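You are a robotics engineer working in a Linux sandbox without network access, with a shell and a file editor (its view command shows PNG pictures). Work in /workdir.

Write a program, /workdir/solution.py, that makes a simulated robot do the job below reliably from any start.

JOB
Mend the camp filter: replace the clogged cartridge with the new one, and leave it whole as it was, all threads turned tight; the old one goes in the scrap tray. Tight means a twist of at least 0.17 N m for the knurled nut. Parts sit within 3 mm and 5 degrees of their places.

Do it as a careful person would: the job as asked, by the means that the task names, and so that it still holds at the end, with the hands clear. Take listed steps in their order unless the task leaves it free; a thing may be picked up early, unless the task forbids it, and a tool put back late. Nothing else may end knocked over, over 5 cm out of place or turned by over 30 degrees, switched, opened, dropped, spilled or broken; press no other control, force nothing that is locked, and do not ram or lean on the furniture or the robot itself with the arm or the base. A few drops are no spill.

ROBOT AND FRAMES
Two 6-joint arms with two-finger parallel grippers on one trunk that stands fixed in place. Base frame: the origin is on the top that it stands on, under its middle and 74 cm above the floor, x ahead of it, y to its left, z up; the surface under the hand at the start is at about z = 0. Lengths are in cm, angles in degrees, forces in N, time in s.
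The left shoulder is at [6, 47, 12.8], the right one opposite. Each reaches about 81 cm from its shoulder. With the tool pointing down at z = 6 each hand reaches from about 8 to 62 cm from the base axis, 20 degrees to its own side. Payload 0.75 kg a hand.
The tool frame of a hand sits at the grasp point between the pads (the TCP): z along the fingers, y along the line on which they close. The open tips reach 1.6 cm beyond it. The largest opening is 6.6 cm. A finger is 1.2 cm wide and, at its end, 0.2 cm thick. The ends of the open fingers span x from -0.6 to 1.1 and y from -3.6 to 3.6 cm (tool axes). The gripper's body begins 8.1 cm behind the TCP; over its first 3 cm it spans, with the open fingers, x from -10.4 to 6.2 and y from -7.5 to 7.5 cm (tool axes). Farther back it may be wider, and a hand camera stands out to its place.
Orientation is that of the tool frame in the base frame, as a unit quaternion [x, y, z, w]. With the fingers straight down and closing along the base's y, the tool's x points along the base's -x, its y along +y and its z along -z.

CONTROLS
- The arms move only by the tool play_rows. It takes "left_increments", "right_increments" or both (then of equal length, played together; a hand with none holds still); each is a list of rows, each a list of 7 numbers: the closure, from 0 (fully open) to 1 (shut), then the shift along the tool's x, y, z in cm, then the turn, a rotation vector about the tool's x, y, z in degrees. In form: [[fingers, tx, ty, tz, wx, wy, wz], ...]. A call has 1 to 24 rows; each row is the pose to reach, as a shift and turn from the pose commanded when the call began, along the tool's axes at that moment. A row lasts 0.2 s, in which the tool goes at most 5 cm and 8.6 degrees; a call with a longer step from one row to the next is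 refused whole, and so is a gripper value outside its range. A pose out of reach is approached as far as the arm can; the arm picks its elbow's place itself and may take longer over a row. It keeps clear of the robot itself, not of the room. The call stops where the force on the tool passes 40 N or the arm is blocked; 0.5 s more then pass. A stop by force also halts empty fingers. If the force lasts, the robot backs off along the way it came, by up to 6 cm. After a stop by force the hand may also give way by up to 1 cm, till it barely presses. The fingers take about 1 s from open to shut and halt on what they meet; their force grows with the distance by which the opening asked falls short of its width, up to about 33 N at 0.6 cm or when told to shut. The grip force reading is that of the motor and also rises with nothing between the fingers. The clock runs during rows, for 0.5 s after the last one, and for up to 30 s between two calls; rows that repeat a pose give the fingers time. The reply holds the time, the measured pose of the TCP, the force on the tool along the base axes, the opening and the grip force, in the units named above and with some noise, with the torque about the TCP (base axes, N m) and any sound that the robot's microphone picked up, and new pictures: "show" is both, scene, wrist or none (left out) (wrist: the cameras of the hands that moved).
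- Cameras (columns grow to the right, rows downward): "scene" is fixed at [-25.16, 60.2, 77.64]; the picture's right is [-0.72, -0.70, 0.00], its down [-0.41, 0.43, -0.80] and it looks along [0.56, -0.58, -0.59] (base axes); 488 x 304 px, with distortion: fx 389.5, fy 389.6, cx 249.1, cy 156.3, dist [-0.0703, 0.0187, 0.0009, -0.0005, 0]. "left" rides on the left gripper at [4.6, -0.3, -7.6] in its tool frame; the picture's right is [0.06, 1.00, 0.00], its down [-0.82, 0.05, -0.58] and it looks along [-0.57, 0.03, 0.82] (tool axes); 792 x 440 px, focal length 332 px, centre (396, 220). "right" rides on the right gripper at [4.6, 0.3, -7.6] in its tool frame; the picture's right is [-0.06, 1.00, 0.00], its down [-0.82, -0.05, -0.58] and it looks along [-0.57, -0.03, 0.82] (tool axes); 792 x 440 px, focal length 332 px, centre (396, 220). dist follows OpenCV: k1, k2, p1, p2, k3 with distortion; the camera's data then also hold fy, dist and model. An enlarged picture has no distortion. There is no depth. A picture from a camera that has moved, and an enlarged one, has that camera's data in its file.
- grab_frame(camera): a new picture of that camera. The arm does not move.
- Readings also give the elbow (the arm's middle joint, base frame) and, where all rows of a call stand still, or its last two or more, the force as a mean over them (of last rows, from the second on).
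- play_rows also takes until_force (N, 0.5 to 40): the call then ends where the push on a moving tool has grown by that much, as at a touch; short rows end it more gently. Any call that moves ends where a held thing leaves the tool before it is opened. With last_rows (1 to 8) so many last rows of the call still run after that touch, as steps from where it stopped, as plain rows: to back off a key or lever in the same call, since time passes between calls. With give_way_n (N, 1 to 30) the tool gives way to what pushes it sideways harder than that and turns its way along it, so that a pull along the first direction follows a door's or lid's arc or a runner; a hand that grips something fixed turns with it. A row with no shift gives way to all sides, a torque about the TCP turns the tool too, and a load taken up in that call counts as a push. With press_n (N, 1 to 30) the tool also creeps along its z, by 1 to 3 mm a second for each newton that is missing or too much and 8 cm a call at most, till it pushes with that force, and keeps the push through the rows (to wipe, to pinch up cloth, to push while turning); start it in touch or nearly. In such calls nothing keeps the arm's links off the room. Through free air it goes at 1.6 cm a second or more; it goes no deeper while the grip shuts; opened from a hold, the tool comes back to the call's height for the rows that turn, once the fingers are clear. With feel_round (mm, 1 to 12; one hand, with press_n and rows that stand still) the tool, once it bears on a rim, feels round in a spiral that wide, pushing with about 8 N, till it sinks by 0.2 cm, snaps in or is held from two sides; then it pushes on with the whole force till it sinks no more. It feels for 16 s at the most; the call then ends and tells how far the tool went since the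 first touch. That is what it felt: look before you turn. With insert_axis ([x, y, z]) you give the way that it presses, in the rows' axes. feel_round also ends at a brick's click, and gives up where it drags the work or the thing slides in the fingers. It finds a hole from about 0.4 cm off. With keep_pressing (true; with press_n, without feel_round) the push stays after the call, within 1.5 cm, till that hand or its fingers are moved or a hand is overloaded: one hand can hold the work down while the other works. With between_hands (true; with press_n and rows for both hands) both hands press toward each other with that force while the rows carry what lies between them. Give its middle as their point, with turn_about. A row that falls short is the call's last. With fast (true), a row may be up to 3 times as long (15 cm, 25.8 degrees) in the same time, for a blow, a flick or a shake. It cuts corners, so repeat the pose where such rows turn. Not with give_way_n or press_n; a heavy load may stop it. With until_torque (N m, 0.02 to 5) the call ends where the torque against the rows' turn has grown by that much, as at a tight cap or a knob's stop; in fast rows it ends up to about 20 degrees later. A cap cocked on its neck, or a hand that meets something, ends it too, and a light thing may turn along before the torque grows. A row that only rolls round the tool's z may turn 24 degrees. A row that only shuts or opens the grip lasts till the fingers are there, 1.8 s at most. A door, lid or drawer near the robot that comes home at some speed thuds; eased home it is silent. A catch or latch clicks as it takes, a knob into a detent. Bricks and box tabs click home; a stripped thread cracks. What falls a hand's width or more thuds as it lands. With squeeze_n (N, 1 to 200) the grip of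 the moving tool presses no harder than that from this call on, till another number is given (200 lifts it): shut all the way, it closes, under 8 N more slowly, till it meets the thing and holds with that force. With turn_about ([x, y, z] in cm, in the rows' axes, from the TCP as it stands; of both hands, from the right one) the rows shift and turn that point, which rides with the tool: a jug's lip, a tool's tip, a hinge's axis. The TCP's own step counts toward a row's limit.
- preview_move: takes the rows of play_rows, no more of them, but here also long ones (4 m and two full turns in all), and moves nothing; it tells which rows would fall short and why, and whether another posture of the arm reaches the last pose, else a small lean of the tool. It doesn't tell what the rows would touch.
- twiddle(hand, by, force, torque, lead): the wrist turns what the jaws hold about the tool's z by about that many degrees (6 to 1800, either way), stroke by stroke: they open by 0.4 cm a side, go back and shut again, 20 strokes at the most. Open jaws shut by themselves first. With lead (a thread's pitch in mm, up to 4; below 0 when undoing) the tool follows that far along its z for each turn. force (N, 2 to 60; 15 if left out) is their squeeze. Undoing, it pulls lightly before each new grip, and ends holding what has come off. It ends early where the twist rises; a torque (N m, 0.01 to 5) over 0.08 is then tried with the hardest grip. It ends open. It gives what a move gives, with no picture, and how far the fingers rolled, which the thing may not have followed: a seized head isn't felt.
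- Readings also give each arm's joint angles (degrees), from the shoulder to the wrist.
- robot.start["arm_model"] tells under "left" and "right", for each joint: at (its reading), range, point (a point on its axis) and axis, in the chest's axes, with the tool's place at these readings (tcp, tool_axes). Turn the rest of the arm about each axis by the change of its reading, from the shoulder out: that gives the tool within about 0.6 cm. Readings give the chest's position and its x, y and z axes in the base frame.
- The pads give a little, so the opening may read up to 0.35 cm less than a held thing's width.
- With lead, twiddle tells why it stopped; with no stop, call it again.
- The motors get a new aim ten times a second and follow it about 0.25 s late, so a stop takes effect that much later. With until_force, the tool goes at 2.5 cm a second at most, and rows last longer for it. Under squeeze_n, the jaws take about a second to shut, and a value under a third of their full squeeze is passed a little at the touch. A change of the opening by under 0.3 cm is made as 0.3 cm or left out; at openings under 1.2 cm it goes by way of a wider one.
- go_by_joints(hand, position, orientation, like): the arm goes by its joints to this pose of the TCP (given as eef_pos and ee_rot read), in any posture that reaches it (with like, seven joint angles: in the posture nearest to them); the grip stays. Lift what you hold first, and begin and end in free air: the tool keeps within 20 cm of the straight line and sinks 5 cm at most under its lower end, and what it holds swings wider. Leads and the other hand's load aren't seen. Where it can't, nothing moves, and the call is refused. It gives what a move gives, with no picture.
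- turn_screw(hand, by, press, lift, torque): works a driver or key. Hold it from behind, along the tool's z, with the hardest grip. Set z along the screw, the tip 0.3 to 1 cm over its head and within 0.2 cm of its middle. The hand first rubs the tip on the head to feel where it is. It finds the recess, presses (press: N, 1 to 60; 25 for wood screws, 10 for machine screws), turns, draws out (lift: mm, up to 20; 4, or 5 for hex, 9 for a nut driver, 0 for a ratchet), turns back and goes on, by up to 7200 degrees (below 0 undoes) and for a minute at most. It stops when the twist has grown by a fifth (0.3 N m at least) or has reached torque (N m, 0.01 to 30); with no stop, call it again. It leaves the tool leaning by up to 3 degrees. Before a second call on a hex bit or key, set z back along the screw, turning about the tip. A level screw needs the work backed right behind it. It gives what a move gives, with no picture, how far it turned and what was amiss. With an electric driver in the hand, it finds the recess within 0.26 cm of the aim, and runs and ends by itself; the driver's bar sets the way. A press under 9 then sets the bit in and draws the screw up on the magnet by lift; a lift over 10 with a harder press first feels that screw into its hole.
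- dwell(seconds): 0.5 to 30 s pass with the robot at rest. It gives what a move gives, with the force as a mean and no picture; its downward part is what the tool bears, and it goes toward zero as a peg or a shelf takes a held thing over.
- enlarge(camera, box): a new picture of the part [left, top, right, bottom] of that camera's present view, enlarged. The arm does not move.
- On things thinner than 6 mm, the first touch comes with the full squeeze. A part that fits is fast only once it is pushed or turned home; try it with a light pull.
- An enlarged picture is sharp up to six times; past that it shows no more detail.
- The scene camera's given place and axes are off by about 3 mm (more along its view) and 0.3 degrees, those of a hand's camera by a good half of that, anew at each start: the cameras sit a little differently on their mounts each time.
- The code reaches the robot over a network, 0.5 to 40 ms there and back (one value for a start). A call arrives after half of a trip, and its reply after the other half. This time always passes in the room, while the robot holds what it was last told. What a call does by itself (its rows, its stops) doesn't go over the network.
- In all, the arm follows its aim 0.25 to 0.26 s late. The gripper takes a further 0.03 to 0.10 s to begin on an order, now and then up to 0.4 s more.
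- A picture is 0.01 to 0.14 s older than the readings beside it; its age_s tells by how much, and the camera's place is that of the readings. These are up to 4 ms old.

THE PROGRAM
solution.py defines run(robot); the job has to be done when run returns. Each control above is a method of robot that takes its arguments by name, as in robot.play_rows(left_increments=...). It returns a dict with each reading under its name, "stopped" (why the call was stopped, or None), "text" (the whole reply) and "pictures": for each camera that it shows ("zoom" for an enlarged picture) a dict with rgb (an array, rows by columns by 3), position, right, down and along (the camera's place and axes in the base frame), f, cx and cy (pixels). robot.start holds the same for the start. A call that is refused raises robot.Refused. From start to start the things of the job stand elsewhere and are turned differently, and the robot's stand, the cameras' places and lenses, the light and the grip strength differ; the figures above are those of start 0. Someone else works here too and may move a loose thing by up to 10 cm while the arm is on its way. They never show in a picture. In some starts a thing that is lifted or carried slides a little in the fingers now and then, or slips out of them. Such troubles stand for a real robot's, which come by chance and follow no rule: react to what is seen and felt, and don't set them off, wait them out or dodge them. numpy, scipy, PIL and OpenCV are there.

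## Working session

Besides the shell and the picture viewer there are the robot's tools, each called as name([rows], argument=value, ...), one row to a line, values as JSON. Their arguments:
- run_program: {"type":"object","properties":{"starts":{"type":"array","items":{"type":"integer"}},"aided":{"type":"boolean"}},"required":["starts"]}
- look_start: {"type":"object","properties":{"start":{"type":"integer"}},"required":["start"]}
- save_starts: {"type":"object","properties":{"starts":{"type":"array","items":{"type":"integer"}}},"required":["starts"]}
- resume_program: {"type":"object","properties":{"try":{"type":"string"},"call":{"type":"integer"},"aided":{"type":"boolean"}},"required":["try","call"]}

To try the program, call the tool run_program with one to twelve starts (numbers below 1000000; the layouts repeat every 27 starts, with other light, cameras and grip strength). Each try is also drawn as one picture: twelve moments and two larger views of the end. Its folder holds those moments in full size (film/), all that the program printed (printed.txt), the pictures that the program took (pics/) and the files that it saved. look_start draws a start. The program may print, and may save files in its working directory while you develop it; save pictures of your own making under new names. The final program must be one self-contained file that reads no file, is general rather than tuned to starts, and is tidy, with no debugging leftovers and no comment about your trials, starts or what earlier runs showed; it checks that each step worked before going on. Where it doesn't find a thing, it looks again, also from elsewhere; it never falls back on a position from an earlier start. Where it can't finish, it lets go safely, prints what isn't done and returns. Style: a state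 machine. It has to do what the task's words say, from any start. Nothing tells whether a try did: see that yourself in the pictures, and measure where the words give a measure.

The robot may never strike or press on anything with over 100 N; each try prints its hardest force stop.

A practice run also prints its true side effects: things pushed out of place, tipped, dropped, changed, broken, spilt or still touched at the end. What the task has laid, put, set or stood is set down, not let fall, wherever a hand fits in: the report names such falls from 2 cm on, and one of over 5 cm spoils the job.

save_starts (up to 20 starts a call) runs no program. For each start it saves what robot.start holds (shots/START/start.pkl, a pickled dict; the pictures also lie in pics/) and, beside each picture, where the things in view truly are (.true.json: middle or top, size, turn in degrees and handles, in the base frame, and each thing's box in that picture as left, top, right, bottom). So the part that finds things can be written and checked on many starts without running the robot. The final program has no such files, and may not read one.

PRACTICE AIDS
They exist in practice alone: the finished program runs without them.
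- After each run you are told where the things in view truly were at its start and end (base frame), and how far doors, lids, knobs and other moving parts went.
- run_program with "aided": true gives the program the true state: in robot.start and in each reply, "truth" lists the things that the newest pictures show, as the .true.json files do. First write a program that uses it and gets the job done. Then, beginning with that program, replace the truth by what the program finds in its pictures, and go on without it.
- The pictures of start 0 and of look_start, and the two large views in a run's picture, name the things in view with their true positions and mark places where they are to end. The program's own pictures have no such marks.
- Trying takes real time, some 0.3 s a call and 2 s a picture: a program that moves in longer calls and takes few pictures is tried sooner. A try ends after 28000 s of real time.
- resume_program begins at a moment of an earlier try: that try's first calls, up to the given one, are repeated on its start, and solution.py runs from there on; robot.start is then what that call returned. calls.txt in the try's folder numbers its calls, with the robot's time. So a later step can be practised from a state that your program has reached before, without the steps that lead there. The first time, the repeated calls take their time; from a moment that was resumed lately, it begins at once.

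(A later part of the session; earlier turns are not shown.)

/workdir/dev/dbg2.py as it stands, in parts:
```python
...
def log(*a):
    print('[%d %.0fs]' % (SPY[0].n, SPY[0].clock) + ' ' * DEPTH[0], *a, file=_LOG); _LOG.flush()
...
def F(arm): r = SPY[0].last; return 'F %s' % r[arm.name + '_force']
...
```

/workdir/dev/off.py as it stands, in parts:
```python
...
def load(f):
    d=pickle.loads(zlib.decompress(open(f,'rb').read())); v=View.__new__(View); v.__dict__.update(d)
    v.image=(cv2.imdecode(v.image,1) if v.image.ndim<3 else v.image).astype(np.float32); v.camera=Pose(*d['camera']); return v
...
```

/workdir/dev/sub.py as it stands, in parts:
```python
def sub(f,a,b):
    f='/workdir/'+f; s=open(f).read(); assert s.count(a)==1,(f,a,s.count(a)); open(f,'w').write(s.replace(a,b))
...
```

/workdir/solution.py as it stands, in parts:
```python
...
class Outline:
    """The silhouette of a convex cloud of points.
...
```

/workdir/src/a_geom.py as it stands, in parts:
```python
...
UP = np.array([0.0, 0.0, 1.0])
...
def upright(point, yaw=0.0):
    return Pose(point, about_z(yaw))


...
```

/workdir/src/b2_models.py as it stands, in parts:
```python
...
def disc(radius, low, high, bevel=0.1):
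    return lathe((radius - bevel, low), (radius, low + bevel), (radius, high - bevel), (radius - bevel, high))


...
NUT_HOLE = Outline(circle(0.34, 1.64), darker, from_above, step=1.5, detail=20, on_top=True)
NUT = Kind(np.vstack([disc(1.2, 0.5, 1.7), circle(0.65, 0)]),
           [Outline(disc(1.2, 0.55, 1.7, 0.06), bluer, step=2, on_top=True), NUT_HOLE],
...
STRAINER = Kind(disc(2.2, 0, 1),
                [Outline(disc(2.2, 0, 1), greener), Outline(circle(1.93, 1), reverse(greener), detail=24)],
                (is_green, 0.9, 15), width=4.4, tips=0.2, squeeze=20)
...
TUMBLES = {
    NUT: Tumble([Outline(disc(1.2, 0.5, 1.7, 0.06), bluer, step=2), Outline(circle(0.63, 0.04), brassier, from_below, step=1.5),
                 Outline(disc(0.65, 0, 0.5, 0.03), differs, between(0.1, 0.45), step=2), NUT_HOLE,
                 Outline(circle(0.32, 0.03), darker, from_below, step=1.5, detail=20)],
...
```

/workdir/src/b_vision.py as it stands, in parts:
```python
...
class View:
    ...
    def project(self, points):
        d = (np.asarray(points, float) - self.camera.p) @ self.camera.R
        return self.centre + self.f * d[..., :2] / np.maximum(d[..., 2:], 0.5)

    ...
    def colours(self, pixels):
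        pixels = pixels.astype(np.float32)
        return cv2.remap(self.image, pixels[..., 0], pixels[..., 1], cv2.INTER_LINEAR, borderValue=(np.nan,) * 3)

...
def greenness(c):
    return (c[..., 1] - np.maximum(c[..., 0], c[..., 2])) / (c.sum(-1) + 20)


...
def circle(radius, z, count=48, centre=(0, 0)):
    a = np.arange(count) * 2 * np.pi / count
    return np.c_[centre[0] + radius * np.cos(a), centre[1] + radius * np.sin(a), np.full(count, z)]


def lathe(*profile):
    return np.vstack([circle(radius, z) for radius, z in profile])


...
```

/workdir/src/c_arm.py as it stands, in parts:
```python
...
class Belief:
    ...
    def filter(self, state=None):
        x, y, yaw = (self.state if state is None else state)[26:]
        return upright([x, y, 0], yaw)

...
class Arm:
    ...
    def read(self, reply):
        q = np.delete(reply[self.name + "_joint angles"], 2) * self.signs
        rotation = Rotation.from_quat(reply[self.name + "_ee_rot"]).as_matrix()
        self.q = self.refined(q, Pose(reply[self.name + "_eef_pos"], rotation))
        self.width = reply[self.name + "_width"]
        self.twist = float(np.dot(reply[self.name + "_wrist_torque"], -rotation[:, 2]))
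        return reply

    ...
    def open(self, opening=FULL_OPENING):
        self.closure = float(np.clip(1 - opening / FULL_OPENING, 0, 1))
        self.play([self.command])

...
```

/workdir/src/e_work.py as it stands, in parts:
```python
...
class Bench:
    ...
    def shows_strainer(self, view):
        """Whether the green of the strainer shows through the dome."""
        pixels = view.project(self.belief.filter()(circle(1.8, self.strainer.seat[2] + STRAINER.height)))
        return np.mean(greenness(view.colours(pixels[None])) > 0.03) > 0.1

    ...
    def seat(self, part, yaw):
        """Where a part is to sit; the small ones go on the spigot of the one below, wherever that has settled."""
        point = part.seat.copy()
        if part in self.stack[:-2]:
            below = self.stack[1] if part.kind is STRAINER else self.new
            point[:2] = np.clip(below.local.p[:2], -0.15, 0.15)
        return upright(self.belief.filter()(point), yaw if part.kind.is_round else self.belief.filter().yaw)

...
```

```bash
cd /workdir; cat src/f_job.py; cat dev/dbg2.py; cat dev/mk.sh; cat dev/x6.py; cat dev/t28.py
```

```text
# ---------------------------------------------------------------- the job, as a state machine

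EASY_REACH, FARTHEST_REACH = 48.7, 50.0
HELPER_LEANS = [0, 15, 30, 42]


class Job(Bench):
    """Each state does one step and returns the next state."""

    def __init__(self, robot):
        super().__init__(robot)
        self.home, self.scrapped = None, False
        self.started, self.tight = set(), set(self.nuts)
        self.setbacks = (Trouble, robot.Refused)
        self.interrupted, self.failures = None, 0

    def survey(self):
        """Find the filter, calibrate both arms on it, and chart the table."""
        arms, views = (self.helper, self.arm), {}
        for arm in arms:
            arm.take_command()
            arm.open()
            arm.rest()
        for arm in arms:
            arm.gain, views[arm] = 1.0, []
            for lookout in self.lookouts(arm, 5 * self.failures):
                arm.travel(lookout)
                views[arm].append(arm.look())
            arm.gain = table_gain([view.image for view in views[arm]])
            for view in views[arm]:
                view.image *= arm.gain
            arm.learn_from_fingers(views[arm][-1])
            views[arm] += self.calibrate(arm, views[arm])
            arm.rest()
        for arm in arms:
            for view in views[arm]:
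                view.camera = arm.camera(view.q)
        views = views[self.arm] + views[self.helper]
        for part in (self.tray, self.new):
            if not self.spot(views, part, [part.kind]):
                raise Trouble(f"the {part.name} is nowhere to be seen")
        self.heights = chart(views, self.clouds())
        self.helper, self.arm = sorted(arms, key=lambda arm: arm.distance(self.pose(self.tray).p))
        pose = self.belief.filter()
        bearing = self.arm.bearing(pose.p)
        self.home = upright(pose.p, bearing + wrap(pose.yaw - bearing, 180))
        self.belief.filter_moved(0, 0, to=self.home)
        return self.make_room

    @staticmethod
    def base_patch(views):
        """The rough pose of the filter's blue base; None if these pictures do not show it."""
        colour, z, area = BASE.patch
        patches = [patch for view in views for patch in view.patches(colour, z) if 0.35 * area < patch[1] < 1.6 * area]
        return min(patches, key=lambda patch: abs(patch[1] - area))[0] if patches else None

    def calibrate(self, arm, overview):
        """Look at the filter from several sides."""
        rough = self.base_patch(overview) if self.home is None else self.belief.filter()
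        if rough is None:
            raise Trouble("the filter is nowhere to be seen")
        bearing, distance, views, fixes = arm.bearing(rough.p), arm.distance(rough.p), [], 0
        for back, z, aside, lean in ((15, 29, 0, 0), (11, 25, 35, 8), (11, 25, -35, 8), (20, 23, 0, 20)):
            lookout = arm.out(bearing, min(distance - back, 47), z + 1.5 * self.failures)
            lean += 1.5 * max(distance - back - 47, 0)
            arm.travel(Pose(lookout.p, pointing_down(bearing + aside, lean)))
            views.append(arm.look())
            arm.learn_from_fingers(views[-1])
            if self.home is None:
                self.home = self.base_patch(views) or rough
                self.belief.filter_moved(3, 6, to=self.home)
            fixes += bool(self.sees_filter(arm, views[-1], search=60 if fixes < 2 else 20))
        if fixes < 3:
            self.home = None
            raise Trouble("the filter could not be measured")
        return views

    def work_place(self):
        """The nearest place along the filter's length at which the upright hand reaches both nuts."""
        for shift in [0, *np.arange(1.5, 25, 0.5)]:
            place = self.belief.filter() @ Pose([-shift, 0, 0])
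            if self.arm.distance(place([ROD_OFFSET, 0, 0])) <= (EASY_REACH if shift else FARTHEST_REACH):
                return place
        raise Trouble("the filter cannot be brought within reach")

    def make_room(self):
        """Move the new cartridge aside if it stands where the filter has to go."""
        arm, new = self.arm, self.new
        ends, clouds = (self.belief.filter(), self.work_place()), [BASE.body, FRAME]
        if span(ends[1].p - ends[0].p) >= 1:
            clouds.append(PULLING.shifted([-4, 0, 0])(hand_cloud(FULL_OPENING)))
        track = [np.vstack([end(cloud) for end in ends]) for cloud in clouds]
        room, point = self.room(new, extra=track), self.pose(new).p
        if new.on is arm or room.gap(point) < 6.5 or room.approach(arm, CARTRIDGE, point)[0] < 2.5:
            if new.on is not arm:
                self.take(arm, new)
            self.park(arm, new, track)
        return self.draw_near

    def slide(self, place, within):
        """Move the filter along its length, low down so that it does not tip.

        It is drawn by its hose barb, or pushed with both fingertips.
        """
        arm = self.arm
        for _ in range(4):
            way = self.belief.filter().inverse()(place.p)[0]
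            if abs(way) < within:
                return
            hold = PULLING if way < 0 else PUSHING
            self.view_filter()
            arm.open(3.5 if way < 0 else FULL_OPENING)
            arm.travel(self.belief.filter() @ hold.shifted([-4, 0, 5]))
            self.look_at_filter(arm)
            arm.move(self.belief.filter() @ hold.shifted([-1.5, 0, 0.5]), speed=1)
            self.sees_filter(arm, arm.look())
            arm.move(self.belief.filter() @ hold, speed=0.4)
            if way < 0:
                arm.settle(self.belief.filter() @ hold)
                arm.shut(BARB.squeeze)
                if abs(arm.width - BARB.width) > 0.5:
                    raise Trouble("the fingers did not close well on the filter's barb")
            arm.move(place @ hold.shifted([0.5 * np.sign(way), 0, 0]), speed=0.6)
            self.belief.filter_moved(0.5 + 0.05 * abs(way), 1 + 0.4 * abs(way), to=arm.pose() @ hold.inverse())
            arm.relax()
            arm.open(3.5 if way < 0 else FULL_OPENING)
            arm.move(place @ hold.shifted([-4, 0, 2]), speed=1)
            self.view_filter()
        raise Trouble("the filter does not slide to where it should")

    def view_filter(self):
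        """Look at the filter from some way off; search for it if it is not where it was."""
        arm = self.arm
        for aside in (0, 0, 20, -20):
            pose = self.belief.filter()
            arm.travel(arm.out(arm.bearing(pose.p) + aside, min(arm.distance(pose.p) - 16, 47), 26, 5), self.hang(arm))
            view = arm.look()
            if self.sees_filter(arm, view, search=30):
                return
            patch = self.base_patch([view])
            if patch:
                self.belief.filter_moved(1.5, 5, to=upright(patch.p, pose.yaw + wrap(patch.yaw - pose.yaw, 180)))
        raise Trouble("the filter is not where it was")

    def draw_near(self):
        self.slide(self.work_place(), within=1)
        return self.take_apart

    def take_apart(self):
        """Take off the topmost part and park it."""
        part = next((part for part in self.nuts + self.stack[::-1] if part.on != TABLE), None)
        if part is None:
            return self.take_out_old
        if part.on == FILTER and part in self.nuts:
            self.come_to_nut(part)
            if len(self.tight) == 2:
                self.find_roll_axis()
            self.tight.clear()
            self.unscrew(part)
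        elif part.on == FILTER:
            self.take(self.arm, part)
        self.park(self.arm, part)
        return self.take_apart

    def tray_leans(self, room):
        point = flat(self.pose(self.tray).p) + TRAY_FLOOR * UP
        return [lean for lean in HELPER_LEANS if room.approach(self.helper, CARTRIDGE, point, leans=[lean])[0] > 0]

    def relay_spot(self):
        """A place on the table that both arms reach: (point, yaw of the working hand)."""
        room, options = self.room(self.old, self.tray), []
        leans = self.tray_leans(room)
        for point in CELLS[22::2, ::2].reshape(-1, 3):
            if leans and self.arm.distance(point) < 57 and self.helper.distance(point) < 68 and room.gap(point) > 4.5:
                gap, yaw, _ = room.approach(self.arm, CARTRIDGE, point)
                other_gap, _, lean = room.approach(self.helper, CARTRIDGE, point, leans=leans) if gap > 1 else (0, 0, 0)
                if other_gap > 1:
                    reach = max(self.arm.distance(point), self.helper.distance(point), 50)
                    options.append((gap + other_gap + 0.4 * min(room.gap(point), 8) - 0.04 * lean - 0.1 * reach, point, yaw))
        if not options:
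            raise Trouble("there is no place where both arms reach")
        return max(options, key=lambda option: option[0])[1:]

    def helper_can_get(self, part):
        room = self.room(part, self.tray)
        return room.approach(self.helper, part.kind, self.pose(part).p, leans=self.tray_leans(room))[0] > 0.5

    def take_out_old(self):
        """Stand the clogged cartridge where the other arm can get it."""
        arm, old = self.arm, self.old
        if old.on == TABLE and span(self.pose(old)(old.kind.body).mean(0) - self.pose(self.tray).p) < 3:
            self.scrapped = True
            return self.put_together
        if old.on == FILTER or old.on == TABLE and not self.helper_can_get(old):
            self.helper.rest()
            self.take(arm, old)
        if old.on is arm:
            self.set_down(arm, old, *self.relay_spot())
        arm.rest()
        return self.scrap_old

    def scrap_old(self):
        helper, old = self.helper, self.old
        if old.on is not helper:
            self.find(helper, self.tray)
            self.take(helper, old, self.tray_leans(self.room(old, self.tray)))
        self.find(helper, self.tray)
        point = flat(self.pose(self.tray).p) + TRAY_FLOOR * UP
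        lean = angle_between(old.local.axis, -UP)
        self.set_down(helper, old, point, self.room(old, self.tray).approach(helper, CARTRIDGE, point, leans=[lean])[1])
        self.scrapped = True
        helper.rest()
        return self.put_together

    def put_together(self):
        """Put the next part on."""
        part = next((part for part in [self.new] + self.stack if part.on != FILTER or not self.sits(part)), None)
        if part is None:
            return self.start_nuts
        if part.on is not self.arm:
            self.take(self.arm, part)
        self.fit(part)
        return self.put_together

    def start_nuts(self):
        """Put the next nut on its rod."""
        nut = next((nut for nut in self.nuts if nut not in self.started), None)
        if nut is None:
            return self.run_nuts_down
        if nut.on == FILTER:
            self.come_to_nut(nut)
            self.unscrew(nut)
        elif nut.on == TABLE:
            self.take(self.arm, nut)
        self.start_nut(nut)
        self.started.add(nut)
        return self.start_nuts

    def run_nuts_down(self):
        for nut in self.nuts[::-1]:
            self.come_to_nut(nut)
            self.run_down(nut)
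        return self.tighten_nuts

    def tighten_nuts(self):
        nut = next((nut for nut in self.nuts if nut not in self.tight), None)
        if nut is None:
            return self.put_back
        self.come_to_nut(nut)
        self.tighten(nut)
        self.tight.add(nut)
        return self.tighten_nuts

    def put_back(self):
        self.slide(self.home, within=1.5)
        self.arm.rest()
        return None

    # setbacks

    def free_hand(self, arm):
        """Keep what is still held and can come along, let go of all else, and go up."""
        part = self.held(arm)
        if part and abs(arm.width - part.kind.width) > 0.7:
            self.lose(arm, part)
        elif part in self.nuts and np.linalg.norm(self.pose(part).p - self.seat(part, 0).p) < THREAD + 0.25:
            part.on, part.local = FILTER, Pose(part.seat + THREAD * UP)
        arm.relax()
        if not self.held(arm):
            arm.open(max(arm.width + 1.2, 3.5))
        arm.move(arm.pose().raised(2), speed=0.4)
        arm.rise(self.hang(arm))
        arm.take_command()

    def is_in_place(self, part):
        """Look down on the filter to see whether a part is in its place there."""
        arm, before = self.arm, (part.kind, part.on, part.local)
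        kinds = [kind for kind in part.kind.attitudes() if not kind.tilt]
        arm.open()
        arm.travel(self.seat(part, self.work_yaw(part)).raised(kinds[0].clear + 2 + self.failures) @ kinds[0].grasp())
        view = self.look_at_filter(arm)
        for kind in kinds:
            part.kind, part.on, part.local = kind, FILTER, Pose(part.seat + THREAD * UP * (kind is NUT))
            if self.sees(view, part):
                self.note_found(part)
                return True
        part.kind, part.on, part.local = before
        return False

    def check_pile(self):
        """See whether a lost part has dropped back into its place, and whether the topmost ones are still there."""
        order = [self.old, self.new] + self.stack + self.nuts
        pile = [part for part in order if part.on == FILTER]
        loose = [part for part in order[order.index(pile[-1]) + 1 if pile else 0:-2] + self.nuts if part.lost_by is self.arm]
        for part in loose + pile[::-1]:
            if part.on == FILTER and part in self.nuts or self.is_in_place(part):
                return
            self.lose(self.arm, part)

    def recover(self):
        """Get the hands free, see how things stand, and go back to the step that failed."""
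        arm, helper = self.arm, self.helper
        self.free_hand(helper)
        self.free_hand(arm)
        if self.interrupted == self.survey:
            return self.survey
        helper.rest(self.hang(helper))
        part = self.held(arm)
        if part:
            self.park(arm, part)
            self.lose(arm, part)
        self.belief.filter_moved(0.3, 1.5)
        self.view_filter()
        self.check_pile()
        for part in self.parts:
            if part.lost_by is helper:
                arm.rest()
                self.find(helper, part)
                helper.rest()
            elif part.lost_by:
                self.find(arm, part)
        return self.take_out_old if self.interrupted == self.scrap_old else self.interrupted

    def give_up(self):
        """Put down what is held, draw the arms back, and say what is not done."""
        for arm in (self.helper, self.arm):
            try:
                self.free_hand(arm)
                if self.held(arm):
                    self.park(arm, self.held(arm))
                arm.rest()
            except self.setbacks as trouble:
                print(f"Setback: {trouble}")
        if not self.scrapped:
            print("Not done: the clogged cartridge is not in the scrap tray")
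        for part in [self.new] + self.stack + self.nuts:
            if part.on != FILTER:
                print(f"Not done: the {part.name} is not on the filter")
            elif part in self.nuts and part not in self.tight:
                print(f"Not done: the {part.name} is not tight")
        if self.interrupted == self.put_back:
            print("Not done: the filter is not back where it stood")

    def run(self, state=None):
        state, patience = state or self.survey, 12
        while state:
            try:
                following = self.step(state)
                self.failures *= state == self.recover
            except self.setbacks as trouble:
                print(f"Setback: {trouble}")
                self.interrupted = self.interrupted if state == self.recover else state
                self.failures, patience = self.failures + 1, patience - 1
                following = self.recover if self.failures < 4 and patience else self.give_up
            state = following

    def step(self, state):
        return state()


def run(robot):
    Job(robot).run()


# ======== development only
import pickle, time, zlib, os, traceback, functools, json
np.set_printoptions(precision=2, suppress=True, linewidth=250)
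_LOG = open('log.txt', 'w')
NAMES = {'dome': 'filter dome', 'yoke': 'yoke bar', 'strainer': 'strainer disc', 'near nut': 'knurled nut', 'far nut': 'knurled nut'}
class Spy:
    def __init__(s, robot):
        s._r = robot; s.start = robot.start; s.Refused = robot.Refused; s.n = 0; s.clock = 0; s.truth = {}; s.last = robot.start; s.pics = 0
        s.note(robot.start)
    def note(s, r):
        s.clock = r.get('clock', s.clock)
        if 'right_force' in r: s.last = r
        if 'truth' in r:
            T = {}
            for x in r['truth']: T.setdefault(x['name'], []).append(x)
            s.truth = T
    def __getattr__(s, name):
        def call(**kw):
            try: r = getattr(s._r, name)(**kw)
            except s.Refused as e:
                log('  REFUSED', name, e); raise
            s.n += 1; s.note(r)
            extra = [l for l in r.get('text', '').split('\n') if l and not l.startswith(('left_', 'right_', 'clock', 'chest', 'left joints', 'right joints')) and 'times; it has' not in l and l != 'taken' and not l.startswith('stops so far')]
            if extra or r.get('stopped'): log('  ROBOT:', name, r.get('stopped'), extra)
            return r
        return call
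SPY = [None]; DEPTH = [0]; JOB = [None]
def log(*a):
    print('[%d %.0fs]' % (SPY[0].n, SPY[0].clock) + ' ' * DEPTH[0], *a, file=_LOG); _LOG.flush()
def true_of(part):
    T = SPY[0].truth.get(NAMES.get(part.name, part.name), [])
    if not T or part.local is None: return ''
    P = JOB[0].pose(part) @ getattr(part.kind, 'rest', Pose()); mid = P(UP * part.kind.standing.height / 2)
    t = min(T, key=lambda x: np.linalg.norm(np.array(x['centre']) - mid))
    s = 'true %s tilt %s err %s' % (t['centre'], t['tilt'], mid - t['centre'])
    if not part.kind.standing.is_round: s += ' yaw err %.1f' % wrap(P.yaw - t['yaw'], 180)
    return s
def true_filter():
    T = SPY[0].truth.get('filter base'); F = JOB[0].belief.filter()
    return 'F %s %.1f' % (F.p[:2], F.yaw) + (' err %s %.1f tilt %s' % (F.p[:2] - T[0]['centre'][:2], wrap(F.yaw - T[0]['yaw'], 180), T[0]['tilt']) if T else '')
def keep(view, tag, **more):
    d = dict(view.__dict__); d['image'] = cv2.imencode('.jpg', np.clip(d['image'], 0, 255).astype(np.uint8), [1, 95])[1]; d['camera'] = (view.camera.p, view.camera.R); d.update(more)
    open('v%04d_%s.pkl' % (view.n, tag.replace(' ', '_')), 'wb').write(zlib.compress(pickle.dumps(d), 1))
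def short(a):
    if isinstance(a, Part): return a.name
    if isinstance(a, Arm): return a.name[0]
    if isinstance(a, Pose): return 'P%s' % a.p
    if isinstance(a, (View, list)): return ''
    if isinstance(a, float): return '%.2f' % a
    return str(a)
def hook(cls, name, before=None, after=None):
    f = getattr(cls, name)
    @functools.wraps(f)
    def g(self, *a, **k):
        if before: log(name, *[short(x) for x in a]); DEPTH[0] += 1
        try: r = f(self, *a, **k)
        finally:
            if before: DEPTH[0] -= 1
        if after: after(self, r, *a, **k)
        return r
    setattr(cls, name, g)
for n in 'take put_right examine set_down fit unscrew start_nut tighten run_down find slide line_up close_on calibrate view_filter is_in_place'.split(): hook(Job, n, before=True)
_locate = locate; LAST = [None]
def locate(*a, **k):
    LAST[0] = _locate(*a, **k); return LAST[0]
def ms(): return '%d/%.2f' % (LAST[0].matched, LAST[0].share)
def _look(arm, view):
    view.n = SPY[0].n; view.truth = SPY[0].truth; view.hand = (arm.pose().p, arm.pose().R); view.arm = arm.name; view.width = arm.width
    view.parts = {p.name: (str(getattr(p.on, 'name', p.on)), JOB[0].pose(p).p, JOB[0].pose(p).R) for p in JOB[0].parts if p.local is not None}
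    view.filter = JOB[0].belief.state[26:].copy()
    if KEEP: keep(view, arm.name[0])
hook(Arm, 'placed', after=lambda a, r, v: _look(a, r))
hook(Job, 'sees_filter', after=lambda j, r, arm, view, **k: log('filter', arm.name[0], r, ms(), true_filter(), arm.errors()))
hook(Job, 'sees', after=lambda j, r, view, part, *a, **k: log('sees', part.name, r, ms(), part.local.p, 'tilt', LAST[0].pose.axis[:2] * 57.3, true_of(part)))
hook(Job, 'shows_strainer', after=lambda j, r, view: log('strainer shows', r))
hook(Job, 'measure', after=lambda j, r, arm, part, view: (not r or angle_between(part.local.axis, -UP) > part.kind.lean + 3) and log('measure', r, part.name, part.local.p, part.local.axis, true_of(part)))
hook(Job, 'spot', after=lambda j, r, views, part, kinds: log('spot', part.name, r, 'as', part.kind.tilt, part.local and '%.0f' % part.local.yaw, part.local and part.local.p, true_of(part)))
def F(arm): r = SPY[0].last; return 'F %s' % r[arm.name + '_force']
hook(Arm, 'nod', after=lambda a, r, d: log('nod %.2f -> %.2f' % (d, r), 'z %.2f' % a.pose().p[2], F(a)))
hook(Arm, 'shut', after=lambda a, r, s: log('shut', a.width, SPY[0].last[a.name + '_finger_force'], F(a)))
hook(Arm, 'roll', after=lambda a, r, by, *x, **k: a.closure == 1 and log('roll %.0f' % by, 'q6 %.1f lag %.1f twist %.2f' % (a.q[5], a.command[5] - a.q[5], a.twist), a.width, F(a)))
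hook(Arm, 'settle', after=lambda a, r, goal, point=(0, 0, 0), after=0, **k: log('settled', a.pose(a.q + after)(point) - goal(point), goal.to(a.pose(a.q + after))[3:]))
KEEP = True
KINDS = dict(NUT=NUT, YOKE=YOKE, DOME=DOME, STRAINER=STRAINER, BLOCK=BLOCK, TOPPED_BLOCK=TOPPED_BLOCK, RING=RING, CARTRIDGE=CARTRIDGE, TRAY=TRAY)
def dump(job, state):
    class P(pickle.Pickler):
        def persistent_id(s, o):
            if o is SPY[0]: return ('robot', 0)
            if o is job.setbacks: return ('setbacks', 0)
            if callable(o) and getattr(o, '__self__', None) is job: return ('state', o.__name__)
            if isinstance(o, Fallen): return ('fallen', next(k for k, v in KINDS.items() if v is o.standing), float(o.tilt))
            if isinstance(o, Kind): return ('kind', next(k for k, v in KINDS.items() if v is o))
            if isinstance(o, type) and o.__name__ in ('Arm', 'Belief', 'Part', 'Pose'): return ('class', o.__name__)
    with open('s%04d_%s.pk' % (SPY[0].n, state.__name__), 'wb') as f: P(f).dump((job.__dict__, state.__name__, SPY[0].n))
def undump(path):
    class U(pickle.Unpickler):
        def persistent_load(s, i): return SPY[0] if i[0] == 'robot' else Fallen(KINDS[i[1]], i[2]) if i[0] == 'fallen' else KINDS[i[1]] if i[0] == 'kind' else (Trouble, SPY[0].Refused) if i[0] == 'setbacks' else getattr(job, i[1]) if i[0] == 'state' else globals()[i[1]]
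    job = Job.__new__(Job); d, name, n = U(open(path, 'rb')).load(); job.__dict__.update(d); SPY[0].n = n
    b = job.belief
    for p in job.parts + [job.__dict__.get('strainer', job.old)]: p.__dict__.setdefault('lost_by', None)
    job.__dict__.setdefault('strainer', Part("strainer disc", STRAINER, (0, 0, 14), [0.8], on=TABLE))
    for a in (job.arm, job.helper): a.__dict__.setdefault('relative_calls', 99)
    if len(b.state) == 27:
        k = list(range(12)) + list(range(13, 25)) + [26, 27, 28]; s = np.zeros(29); D = np.eye(29); s[k] = b.state; D[np.ix_(k, k)] = b.doubt; b.state, b.doubt = s, D
        for a in (job.arm, job.helper): a.first = 0 if a.name == 'right' else 13
    return job, getattr(job, name)
_step = Job.step
def step(job, state):
    dump(job, state); log('== STATE', state.__name__, time.strftime('%H:%M:%S'))
    if state.__name__ == STOP_AT: return None
    try: return _step(job, state)
    except Exception as e:
        log('!! TROUBLE', e, ' < '.join(f.name for f in traceback.extract_tb(e.__traceback__)[::-1] if f.name not in ('g', 'step'))); raise
Job.step = step
RESUME = None; STOP_AT = None
def run(robot):
    SPY[0] = Spy(robot)
    try:
        if RESUME:
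            job, state = undump('/workdir/runs/' + RESUME); JOB[0] = job
            job.run(state)
        else:
            JOB[0] = Job(SPY[0]); JOB[0].run()
    except Exception:
        log(traceback.format_exc()); print(traceback.format_exc().split('\n')[-2])
    print('calls', SPY[0].n, 'clock', SPY[0].clock)
_FOL = open('follow.txt', 'w'); _follow = Arm.follow
def follow(arm, path):
    path = np.array([arm.q] + list(path)); _follow(arm, path[1:])
    who = traceback.extract_stack(limit=2)[0].name
    print(json.dumps([SPY[0].n, arm.name, who, arm.closure] + [np.round(x, 3).tolist() for x in (path[0], path[-2], path[-1], arm.command, arm.q)]), file=_FOL); _FOL.flush()
Arm.follow = follow
#!/bin/sh
# usage: mk.sh final | mk.sh "python lines"
cd /workdir; cat src/a_geom.py src/b_vision.py src/b2_models.py src/c_arm.py src/d_room.py src/e_work.py src/f_job.py > solution.py
if [ "$1" != final ]; then cat dev/dbg2.py >> solution.py; printf "%b\n" "$1" >> solution.py; fi
python3 -m py_compile solution.py && python3 -c "import os;os.chdir('/tmp');exec(open('/workdir/solution.py').read())"

# ---- recovery test: let go in mid carry
import random
_f2 = Arm.follow; PLAN = {}; CARRY = [0, None]; NDROPS = 3; SEED = 1
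def follow2(arm, path):
    job = JOB[0]; part = job and job.held(arm); path = list(path)
    if not part: 
        if job and not any(job.held(a) for a in (job.arm, job.helper)): CARRY[1] = None
        return _f2(arm, path)
    if not PLAN:
        r = random.Random(str(SPY[0].start['pictures']['right']['rgb'][100:110, 100].tolist()) + str(SEED))
        for k in r.sample(range(1, 17), NDROPS): PLAN[k] = (r.choice(['rise', 'sweep']), r.uniform(0.1, 0.9))
    if CARRY[1] is not part: CARRY[0] += 1; CARRY[1] = part
    names = [f.name for f in traceback.extract_stack(limit=4)]
    phase, share = PLAN.get(CARRY[0], (None, 0))
    if phase in names and len(path) > 3 and arm.closure == 1:
        PLAN[CARRY[0]] = (None, 0); k = max(int(len(path) * share), 1)
        _f2(arm, path[:k]); at = job.pose(part).p
        arm.closure = max(1 - (part.kind.width + 0.6) / 6.6, 0); _f2(arm, path[k:k + 2]); SPY[0].dwell(seconds=1); arm.shut(20); SPY[0].dwell(seconds=2)
        SPY[0].grab_frame(camera='scene')
        log('DROPPED', part.name, phase, 'at', at, 'filter', job.belief.filter().p[:2], [(t['centre'], t['tilt']) for t in SPY[0].truth.get(NAMES.get(part.name, part.name), [])])
        raise Trouble('dev drop')
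    return _f2(arm, path)
Arm.follow = follow2
exec(open('/workdir/dev/off.py').read())
out=[]
for run in sorted(glob.glob('runs/033_*')+glob.glob('runs/038_*')+glob.glob('runs/030_*')):
    for l in open(run+'/log.txt'):
        if 'sees dome True' in l and l.split(']')[1].split('[')[1].split()[-1][:2] in ('2.','3.'):
            f=glob.glob(run+'/v%04d_*'%int(l.split()[0][1:]))
            if not f: continue
            v=load(f[0]); F=upright([*v.filter[:2],0],v.filter[2])
            if v.parts['dome'][0]!='filter' or v.hand[0][2]<18: continue
            g=greenness(v.colours(v.project(F(circle(1.8,15)))[None])); g0=greenness(v.colours(v.project(F(circle(2.7,15)))[None])); out.append((np.mean(g>.03),np.mean(g0>.03)))
out=np.array(out); print(len(out),np.percentile(out,[0,5,50,100],axis=0))
```

```bash
cd /workdir; cat dev/off.py; cat dev/t27.py; cat dev/vw.py; cat > dev/t29.py <<'E'
exec(open('/workdir/dev/off.py').read())
tiles=[]
for run in sorted(glob.glob('runs/033_*')):
    for l in open(run+'/log.txt'):
        if 'sees dome True' in l and l.split(']')[1].split('[')[1].split()[-1][:2] in ('2.','3.'):
            f=glob.glob(run+'/v%04d_*'%int(l.split()[0][1:]))
            if not f: continue
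            v=load(f[0]); F=upright([*v.filter[:2],0],v.filter[2])
            if v.parts['dome'][0]!='filter' or v.hand[0][2]<18: continue
            c=v.project(F(15*UP)).astype(int)
            im=np.clip(v.image,0,255).astype(np.uint8)
            t=cv2.getRectSubPix(im,(200,200),tuple(map(float,c)))
            t=cv2.resize(t,None,fx=1.5,fy=1.5)
            for p in v.project(F(circle(1.8,15))): cv2.circle(t,tuple(int(x) for x in (p-c+100)*1.5),1,(255,0,0),-1)
            last=t
    tiles.append(last)
m=np.vstack([np.hstack(tiles[i:i+4]) for i in range(0,12,4)])
cv2.imwrite('pics/m.png',m[...,::-1])
E
python3 dev/t29.py
```

```text
import pickle,zlib,glob,sys,os
import numpy as np
for f in ['/workdir/src/a_geom.py','/workdir/src/b_vision.py','/workdir/src/b2_models.py','/workdir/src/c_arm.py','/workdir/src/d_room.py','/workdir/src/e_work.py','/workdir/src/f_job.py']: exec(open(f).read())
np.set_printoptions(precision=2, suppress=True, linewidth=220)
from PIL import Image
def load(f):
    d=pickle.loads(zlib.decompress(open(f,'rb').read())); v=View.__new__(View); v.__dict__.update(d)
    v.image=(cv2.imdecode(v.image,1) if v.image.ndim<3 else v.image).astype(np.float32); v.camera=Pose(*d['camera']); return v
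def sheet(ims,cols,out='/workdir/pics/m.png'):
    h=max(i.shape[0] for i in ims); w=max(i.shape[1] for i in ims); rows=(len(ims)+cols-1)//cols
    W=np.zeros((h*rows,w*cols,3),np.uint8)
    for k,i in enumerate(ims): W[k//cols*h:k//cols*h+i.shape[0],k%cols*w:k%cols*w+i.shape[1]]=i
    Image.fromarray(W).save(out)
def ortho(v,origin,ex,ey,xr,yr,px=25,gamma=1.0,grid=1):
    xs=np.arange(xr[0],xr[1],1/px); ys=np.arange(yr[1],yr[0],-1/px)
    P=origin+xs[None,:,None]*ex+ys[:,None,None]*ey
    im=np.nan_to_num(v.colours(v.project(P))); im=(255*(im/255)**gamma).astype(np.uint8).copy()
    ov=im.copy()
    for x in np.arange(np.ceil(xr[0]),xr[1],grid):
        c=int(round((x-xr[0])*px)); cv2.line(ov,(c,0),(c,len(ys)),(255,0,0) if x%5==0 else (255,255,0),1)
    for y in np.arange(np.ceil(yr[0]),yr[1],grid):
        c=int(round((yr[1]-y)*px)); cv2.line(ov,(0,c),(len(xs),c),(255,0,0) if y%5==0 else (255,255,0),1)
    return cv2.addWeighted(im,.7,ov,.3,0)
def draw(v,edges,pose,s=None,blockers=()):
    im=np.clip(v.image,0,255).astype(np.uint8).copy(); k=2
    im=cv2.resize(im,None,fx=k,fy=k,interpolation=cv2.INTER_CUBIC)
    for e,P,px,n in traced(v,edges,pose,v.cover(blockers)):
        for p in px: cv2.circle(im,tuple(np.round((p+.5)*k-.5).astype(int)),0,(255,255,0),-1)
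    if s is not None:
        for p in s.pixels: cv2.circle(im,tuple(np.round((p+.5)*k-.5).astype(int)),1,(255,0,255),-1)
    return im
def crop(im,v,P,m=25,size=420):
    px=v.project(P)*2; lo=np.maximum(px.min(0)-m,0).astype(int); hi=np.minimum(px.max(0)+m,im.shape[1::-1]).astype(int)
    c=im[lo[1]:hi[1],lo[0]:hi[0]]; s=size/max(c.shape[:2]); return cv2.resize(c,None,fx=s,fy=s,interpolation=cv2.INTER_AREA)
KINDS = dict(NUT=NUT, YOKE=YOKE, DOME=DOME, STRAINER=STRAINER, BLOCK=BLOCK, TOPPED_BLOCK=TOPPED_BLOCK, RING=RING, CARTRIDGE=CARTRIDGE, TRAY=TRAY)
def undump(path):
    class U(pickle.Unpickler):
        def persistent_load(s, i): return None if i[0] in ('robot','setbacks','state') else Fallen(KINDS[i[1]], i[2]) if i[0] == 'fallen' else KINDS[i[1]] if i[0] == 'kind' else globals()[i[1]]
    d, name, n = U(open(path, 'rb')).load(); job = Job.__new__(Job); job.__dict__.update(d); [p.__dict__.setdefault('lost_by', None) for p in job.parts]; return job
def chart_image(j,k=5,hands=()):
    H=j.heights; im=np.zeros(H.shape+(3,),np.uint8); im[H==0]=(200,190,160); im[H==.5]=(90,90,90); im[H>1]=(255,255,255)
    im=cv2.resize(im,None,fx=k,fy=k,interpolation=cv2.INTER_NEAREST)
    def poly(c,col): cv2.polylines(im,[cv2.convexHull(np.round(((c-CELLS[0,0])[:,1::-1]+.5)*k).astype(np.int32))],True,col,1)
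    for c in j.clouds(): poly(c,(0,0,255))
    for c in hands: poly(c,(255,0,0))
    return np.ascontiguousarray(im[::-1,::-1])
exec(open('/workdir/dev/ff.py').read().split("if __name__")[0])
def trial(run,n,name,top=2):
    job,v=setup(run,n); part=next(p for p in job.parts if p.name==name); out=[]
    for kind in part.kind.attitudes():
        spread = [1, 1, 0.15, 0.05, 0.05, 0.05 if kind.is_round else 10]
        for g in job.guesses(v,part,kind):
            s=locate(v, kind.edges, g, spread, search=int(np.clip(1.3 * v.scale(g.p), 14, 45)), reaches=(10, 6, 4, 2.5, 2)); out.append((s.share*s.matched**.25,kind,s))
    out.sort(key=lambda o:-o[0]); pick=[]
    for o in out:
        if all(o[1].tilt!=p[1].tilt or not o[1].is_round and abs(wrap(o[2].pose.yaw-p[2].pose.yaw))>30 for p in pick): pick.append(o)
    print(run,n,name,[t['tilt'] for t in v.truth.get({'dome':'filter dome','far nut':'knurled nut','near nut':'knurled nut'}.get(name,name),[])],['t%d y%.0f %.2f (%d %.2f)'%(k.tilt,s.pose.yaw,sc,s.matched,s.share) for sc,k,s in pick[:4]])
    return [crop(draw(v,k.edges,s.pose,s),v,s.pose(k.body),m=40,size=390) for _,k,s in pick[:top]] or [cv2.resize(np.clip(v.image,0,255).astype(np.uint8),(390,217))]
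if __name__=='__main__':
    ims=[]
    for a in sys.argv[1:]: run,n,name=a.split(':'); ims+=trial(run,n,name.replace('_',' '))
    sheet(ims,4)
exec(open('/workdir/dev/off.py').read())
run=sys.argv[1]; ims=[]
for n in sys.argv[2:]:
    v=load(glob.glob('runs/%s/v%04d_*.pkl'%(run,int(n)))[0]); im=np.clip(v.image,0,255).astype(np.uint8); s=min(640/im.shape[1],360/im.shape[0]); im=cv2.resize(im,None,fx=s,fy=s,interpolation=cv2.INTER_AREA).copy()
    cv2.putText(im,n,(4,14),0,.5,(255,0,255),1); ims.append(im); print(n,v.hand[0],v.hand[1][:,2],v.q,v.image.shape,v.f)
sheet(ims,2)
```

View /workdir/pics/m.png

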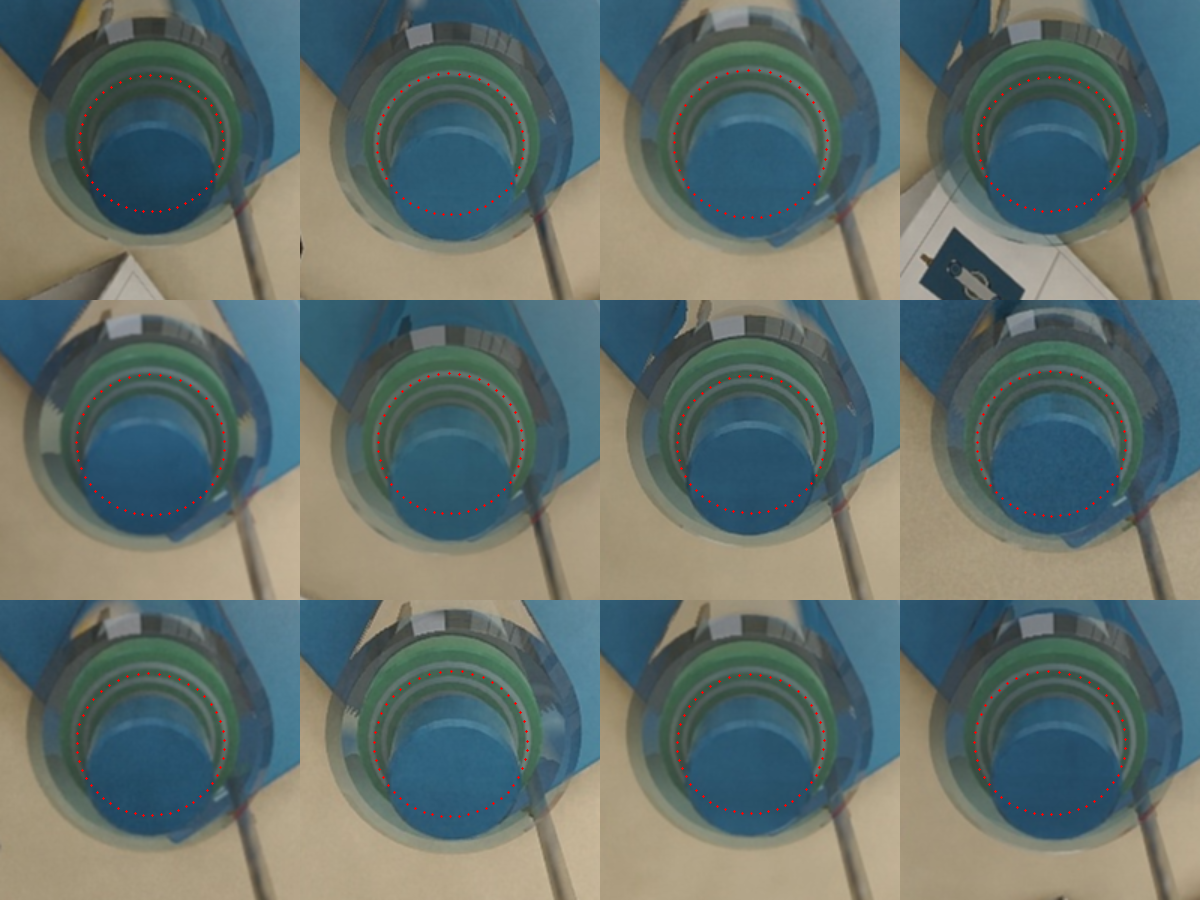

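```bash
cd /workdir; cat > dev/t28.py <<'E'
exec(open('/workdir/dev/off.py').read())
out=[]
for run in sorted(glob.glob('runs/033_*')+glob.glob('runs/038_*')+glob.glob('runs/030_*')):
    for l in open(run+'/log.txt'):
        if 'sees dome True' in l and l.split(']')[1].split('[')[1].split()[-1][:2] in ('2.','3.'):
            f=glob.glob(run+'/v%04d_*'%int(l.split()[0][1:]))
            if not f: continue
            v=load(f[0]); F=upright([*v.filter[:2],0],v.filter[2])
            if v.parts['dome'][0]!='filter' or v.hand[0][2]<18: continue
            o=[]
            for c in (circle(2.1,15),circle(2.2,14.7),lathe((2.05,15),(2.2,14.9),(2.2,14.5),(2.2,14.1))):
                g=greenness(v.colours(v.project(F(c))[None])); o+=[np.mean(g>.03)]
            out.append(o)
            if o[2]<0.15: print(f,o)
out=np.array(out); print(len(out)); print(np.percentile(out,[0,5,50,100],axis=0))
E
python3 dev/t28.py
```

```text
64
[[0.35 0.35 0.35]
 [0.54 0.46 0.47]
 [0.65 0.54 0.56]
 [0.71 0.71 0.67]]
```

```bash
cd /workdir; cat dev/sub.py; python3 - <<'E'
exec(open('dev/sub.py').read())
sub('src/e_work.py','circle(1.8, self.strainer.seat[2] + STRAINER.height)','circle(2.1, self.strainer.seat[2] + STRAINER.height)')
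sub('src/e_work.py','> 0.03) > 0.1','> 0.03) > 0.12')
E
for r in 0.63 0.67 0.70 0.73; do cp src/b2_models.py /tmp/b2.py; sed -i "s/Outline(circle(0.63, 0.04), brassier/Outline(circle($r, 0.04), brassier/; s/Outline(disc(0.65, 0, 0.5, 0.03), differs/Outline(disc($r + 0.01, 0, 0.5, 0.03), differs/" src/b2_models.py; echo $r; python3 dev/t27.py 038_start26:250:far_nut 038_start0:224:far_nut 038_start0:677:near_nut; cp /tmp/b2.py src/b2_models.py; [ $r = 0.70 ] && cp pics/m.png pics/m2.png; done
```

```text
def sub(f,a,b):
    f='/workdir/'+f; s=open(f).read(); assert s.count(a)==1,(f,a,s.count(a)); open(f,'w').write(s.replace(a,b))
def cut(f,a,b,new):
    f='/workdir/'+f; s=open(f).read(); assert s.count(a)==1,(f,a,s.count(a)); i=s.index(a); j=s.index(b,i) if b else len(s); open(f,'w').write(s[:i]+new+s[j:])
0.63
038_start26 250 far nut [180, 0] ['t180 y3 2.79 (141 0.81)', 't0 y3 2.14 (83 0.71)', 't42 y-179 1.78 (73 0.61)', 't42 y-107 1.47 (63 0.52)']
038_start0 224 far nut [180, 0] ['t180 y51 2.02 (108 0.63)', 't0 y51 1.65 (68 0.58)', 't42 y-133 1.47 (63 0.52)', 't90 y-126 1.41 (61 0.50)']
038_start0 677 near nut [180, 0] ['t0 y37 3.26 (117 0.99)', 't180 y174 2.69 (156 0.76)', 't42 y178 2.27 (101 0.72)', 't42 y-145 1.78 (73 0.61)']
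0.67
038_start26 250 far nut [180, 0] ['t180 y3 3.42 (168 0.95)', 't0 y3 2.14 (83 0.71)', 't42 y-179 1.76 (73 0.60)', 't42 y103 1.48 (63 0.53)']
038_start0 224 far nut [180, 0] ['t180 y51 2.83 (143 0.82)', 't0 y51 1.65 (68 0.58)', 't90 y-127 1.53 (65 0.54)', 't42 y-139 1.44 (62 0.51)']
038_start0 677 near nut [180, 0] ['t180 y174 3.76 (207 0.99)', 't0 y37 3.26 (117 0.99)', 't42 y175 2.17 (98 0.69)', 't42 y-147 1.73 (72 0.60)']
0.70
038_start26 250 far nut [180, 0] ['t180 y3 3.35 (166 0.93)', 't0 y3 2.14 (83 0.71)', 't42 y-179 1.75 (72 0.60)', 't42 y126 1.45 (63 0.52)']
038_start0 224 far nut [180, 0] ['t180 y51 2.94 (149 0.84)', 't0 y51 1.65 (68 0.58)', 't90 y-127 1.53 (65 0.54)', 't42 y-133 1.38 (60 0.50)']
038_start0 677 near nut [180, 0] ['t180 y174 3.66 (205 0.97)', 't0 y37 3.26 (117 0.99)', 't42 y177 2.20 (99 0.70)', 't42 y-147 1.78 (73 0.61)']
0.73
038_start26 250 far nut [180, 0] ['t180 y3 3.09 (157 0.87)', 't0 y3 2.14 (83 0.71)', 't42 y-179 1.81 (74 0.62)', 't42 y112 1.48 (64 0.52)']
038_start0 224 far nut [180, 0] ['t180 y51 2.92 (151 0.83)', 't0 y51 1.65 (68 0.58)', 't90 y-127 1.51 (64 0.53)', 't42 y-133 1.38 (60 0.50)']
038_start0 677 near nut [180, 0] ['t180 y174 3.67 (207 0.97)', 't0 y37 3.26 (117 0.99)', 't42 y175 2.20 (99 0.70)', 't42 y-145 1.78 (73 0.61)']
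```

View /workdir/pics/m2.png

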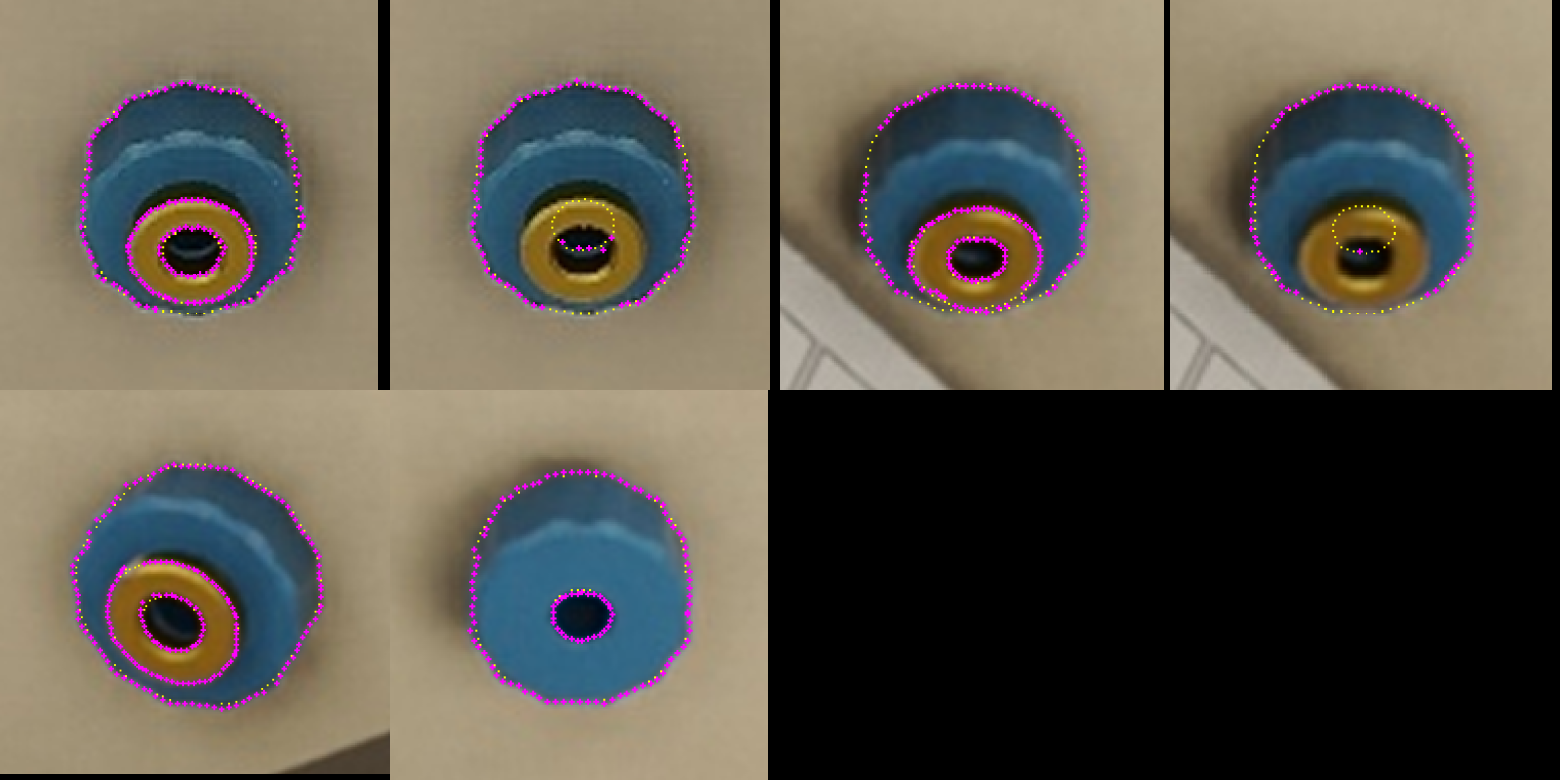

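```bash
cd /workdir; python3 - <<'E'
exec(open('dev/sub.py').read())
sub('src/b2_models.py','Outline(circle(0.63, 0.04), brassier','Outline(circle(0.68, 0.04), brassier')
sub('src/b2_models.py','Outline(disc(0.65, 0, 0.5, 0.03), differs','Outline(disc(0.69, 0, 0.5, 0.03), differs')
sub('src/b2_models.py','circle(0.65, 0)]),','circle(0.68, 0)]),')
E
rm -rf src_bak5; cp -r src src_bak5; dev/mk.sh ""; cat dev/x6.py >> solution.py; python3 -m py_compile solution.py; df -h /workdir | tail -1
```

```text
/dev/vda        252G  6.6G   75G   9% /
```

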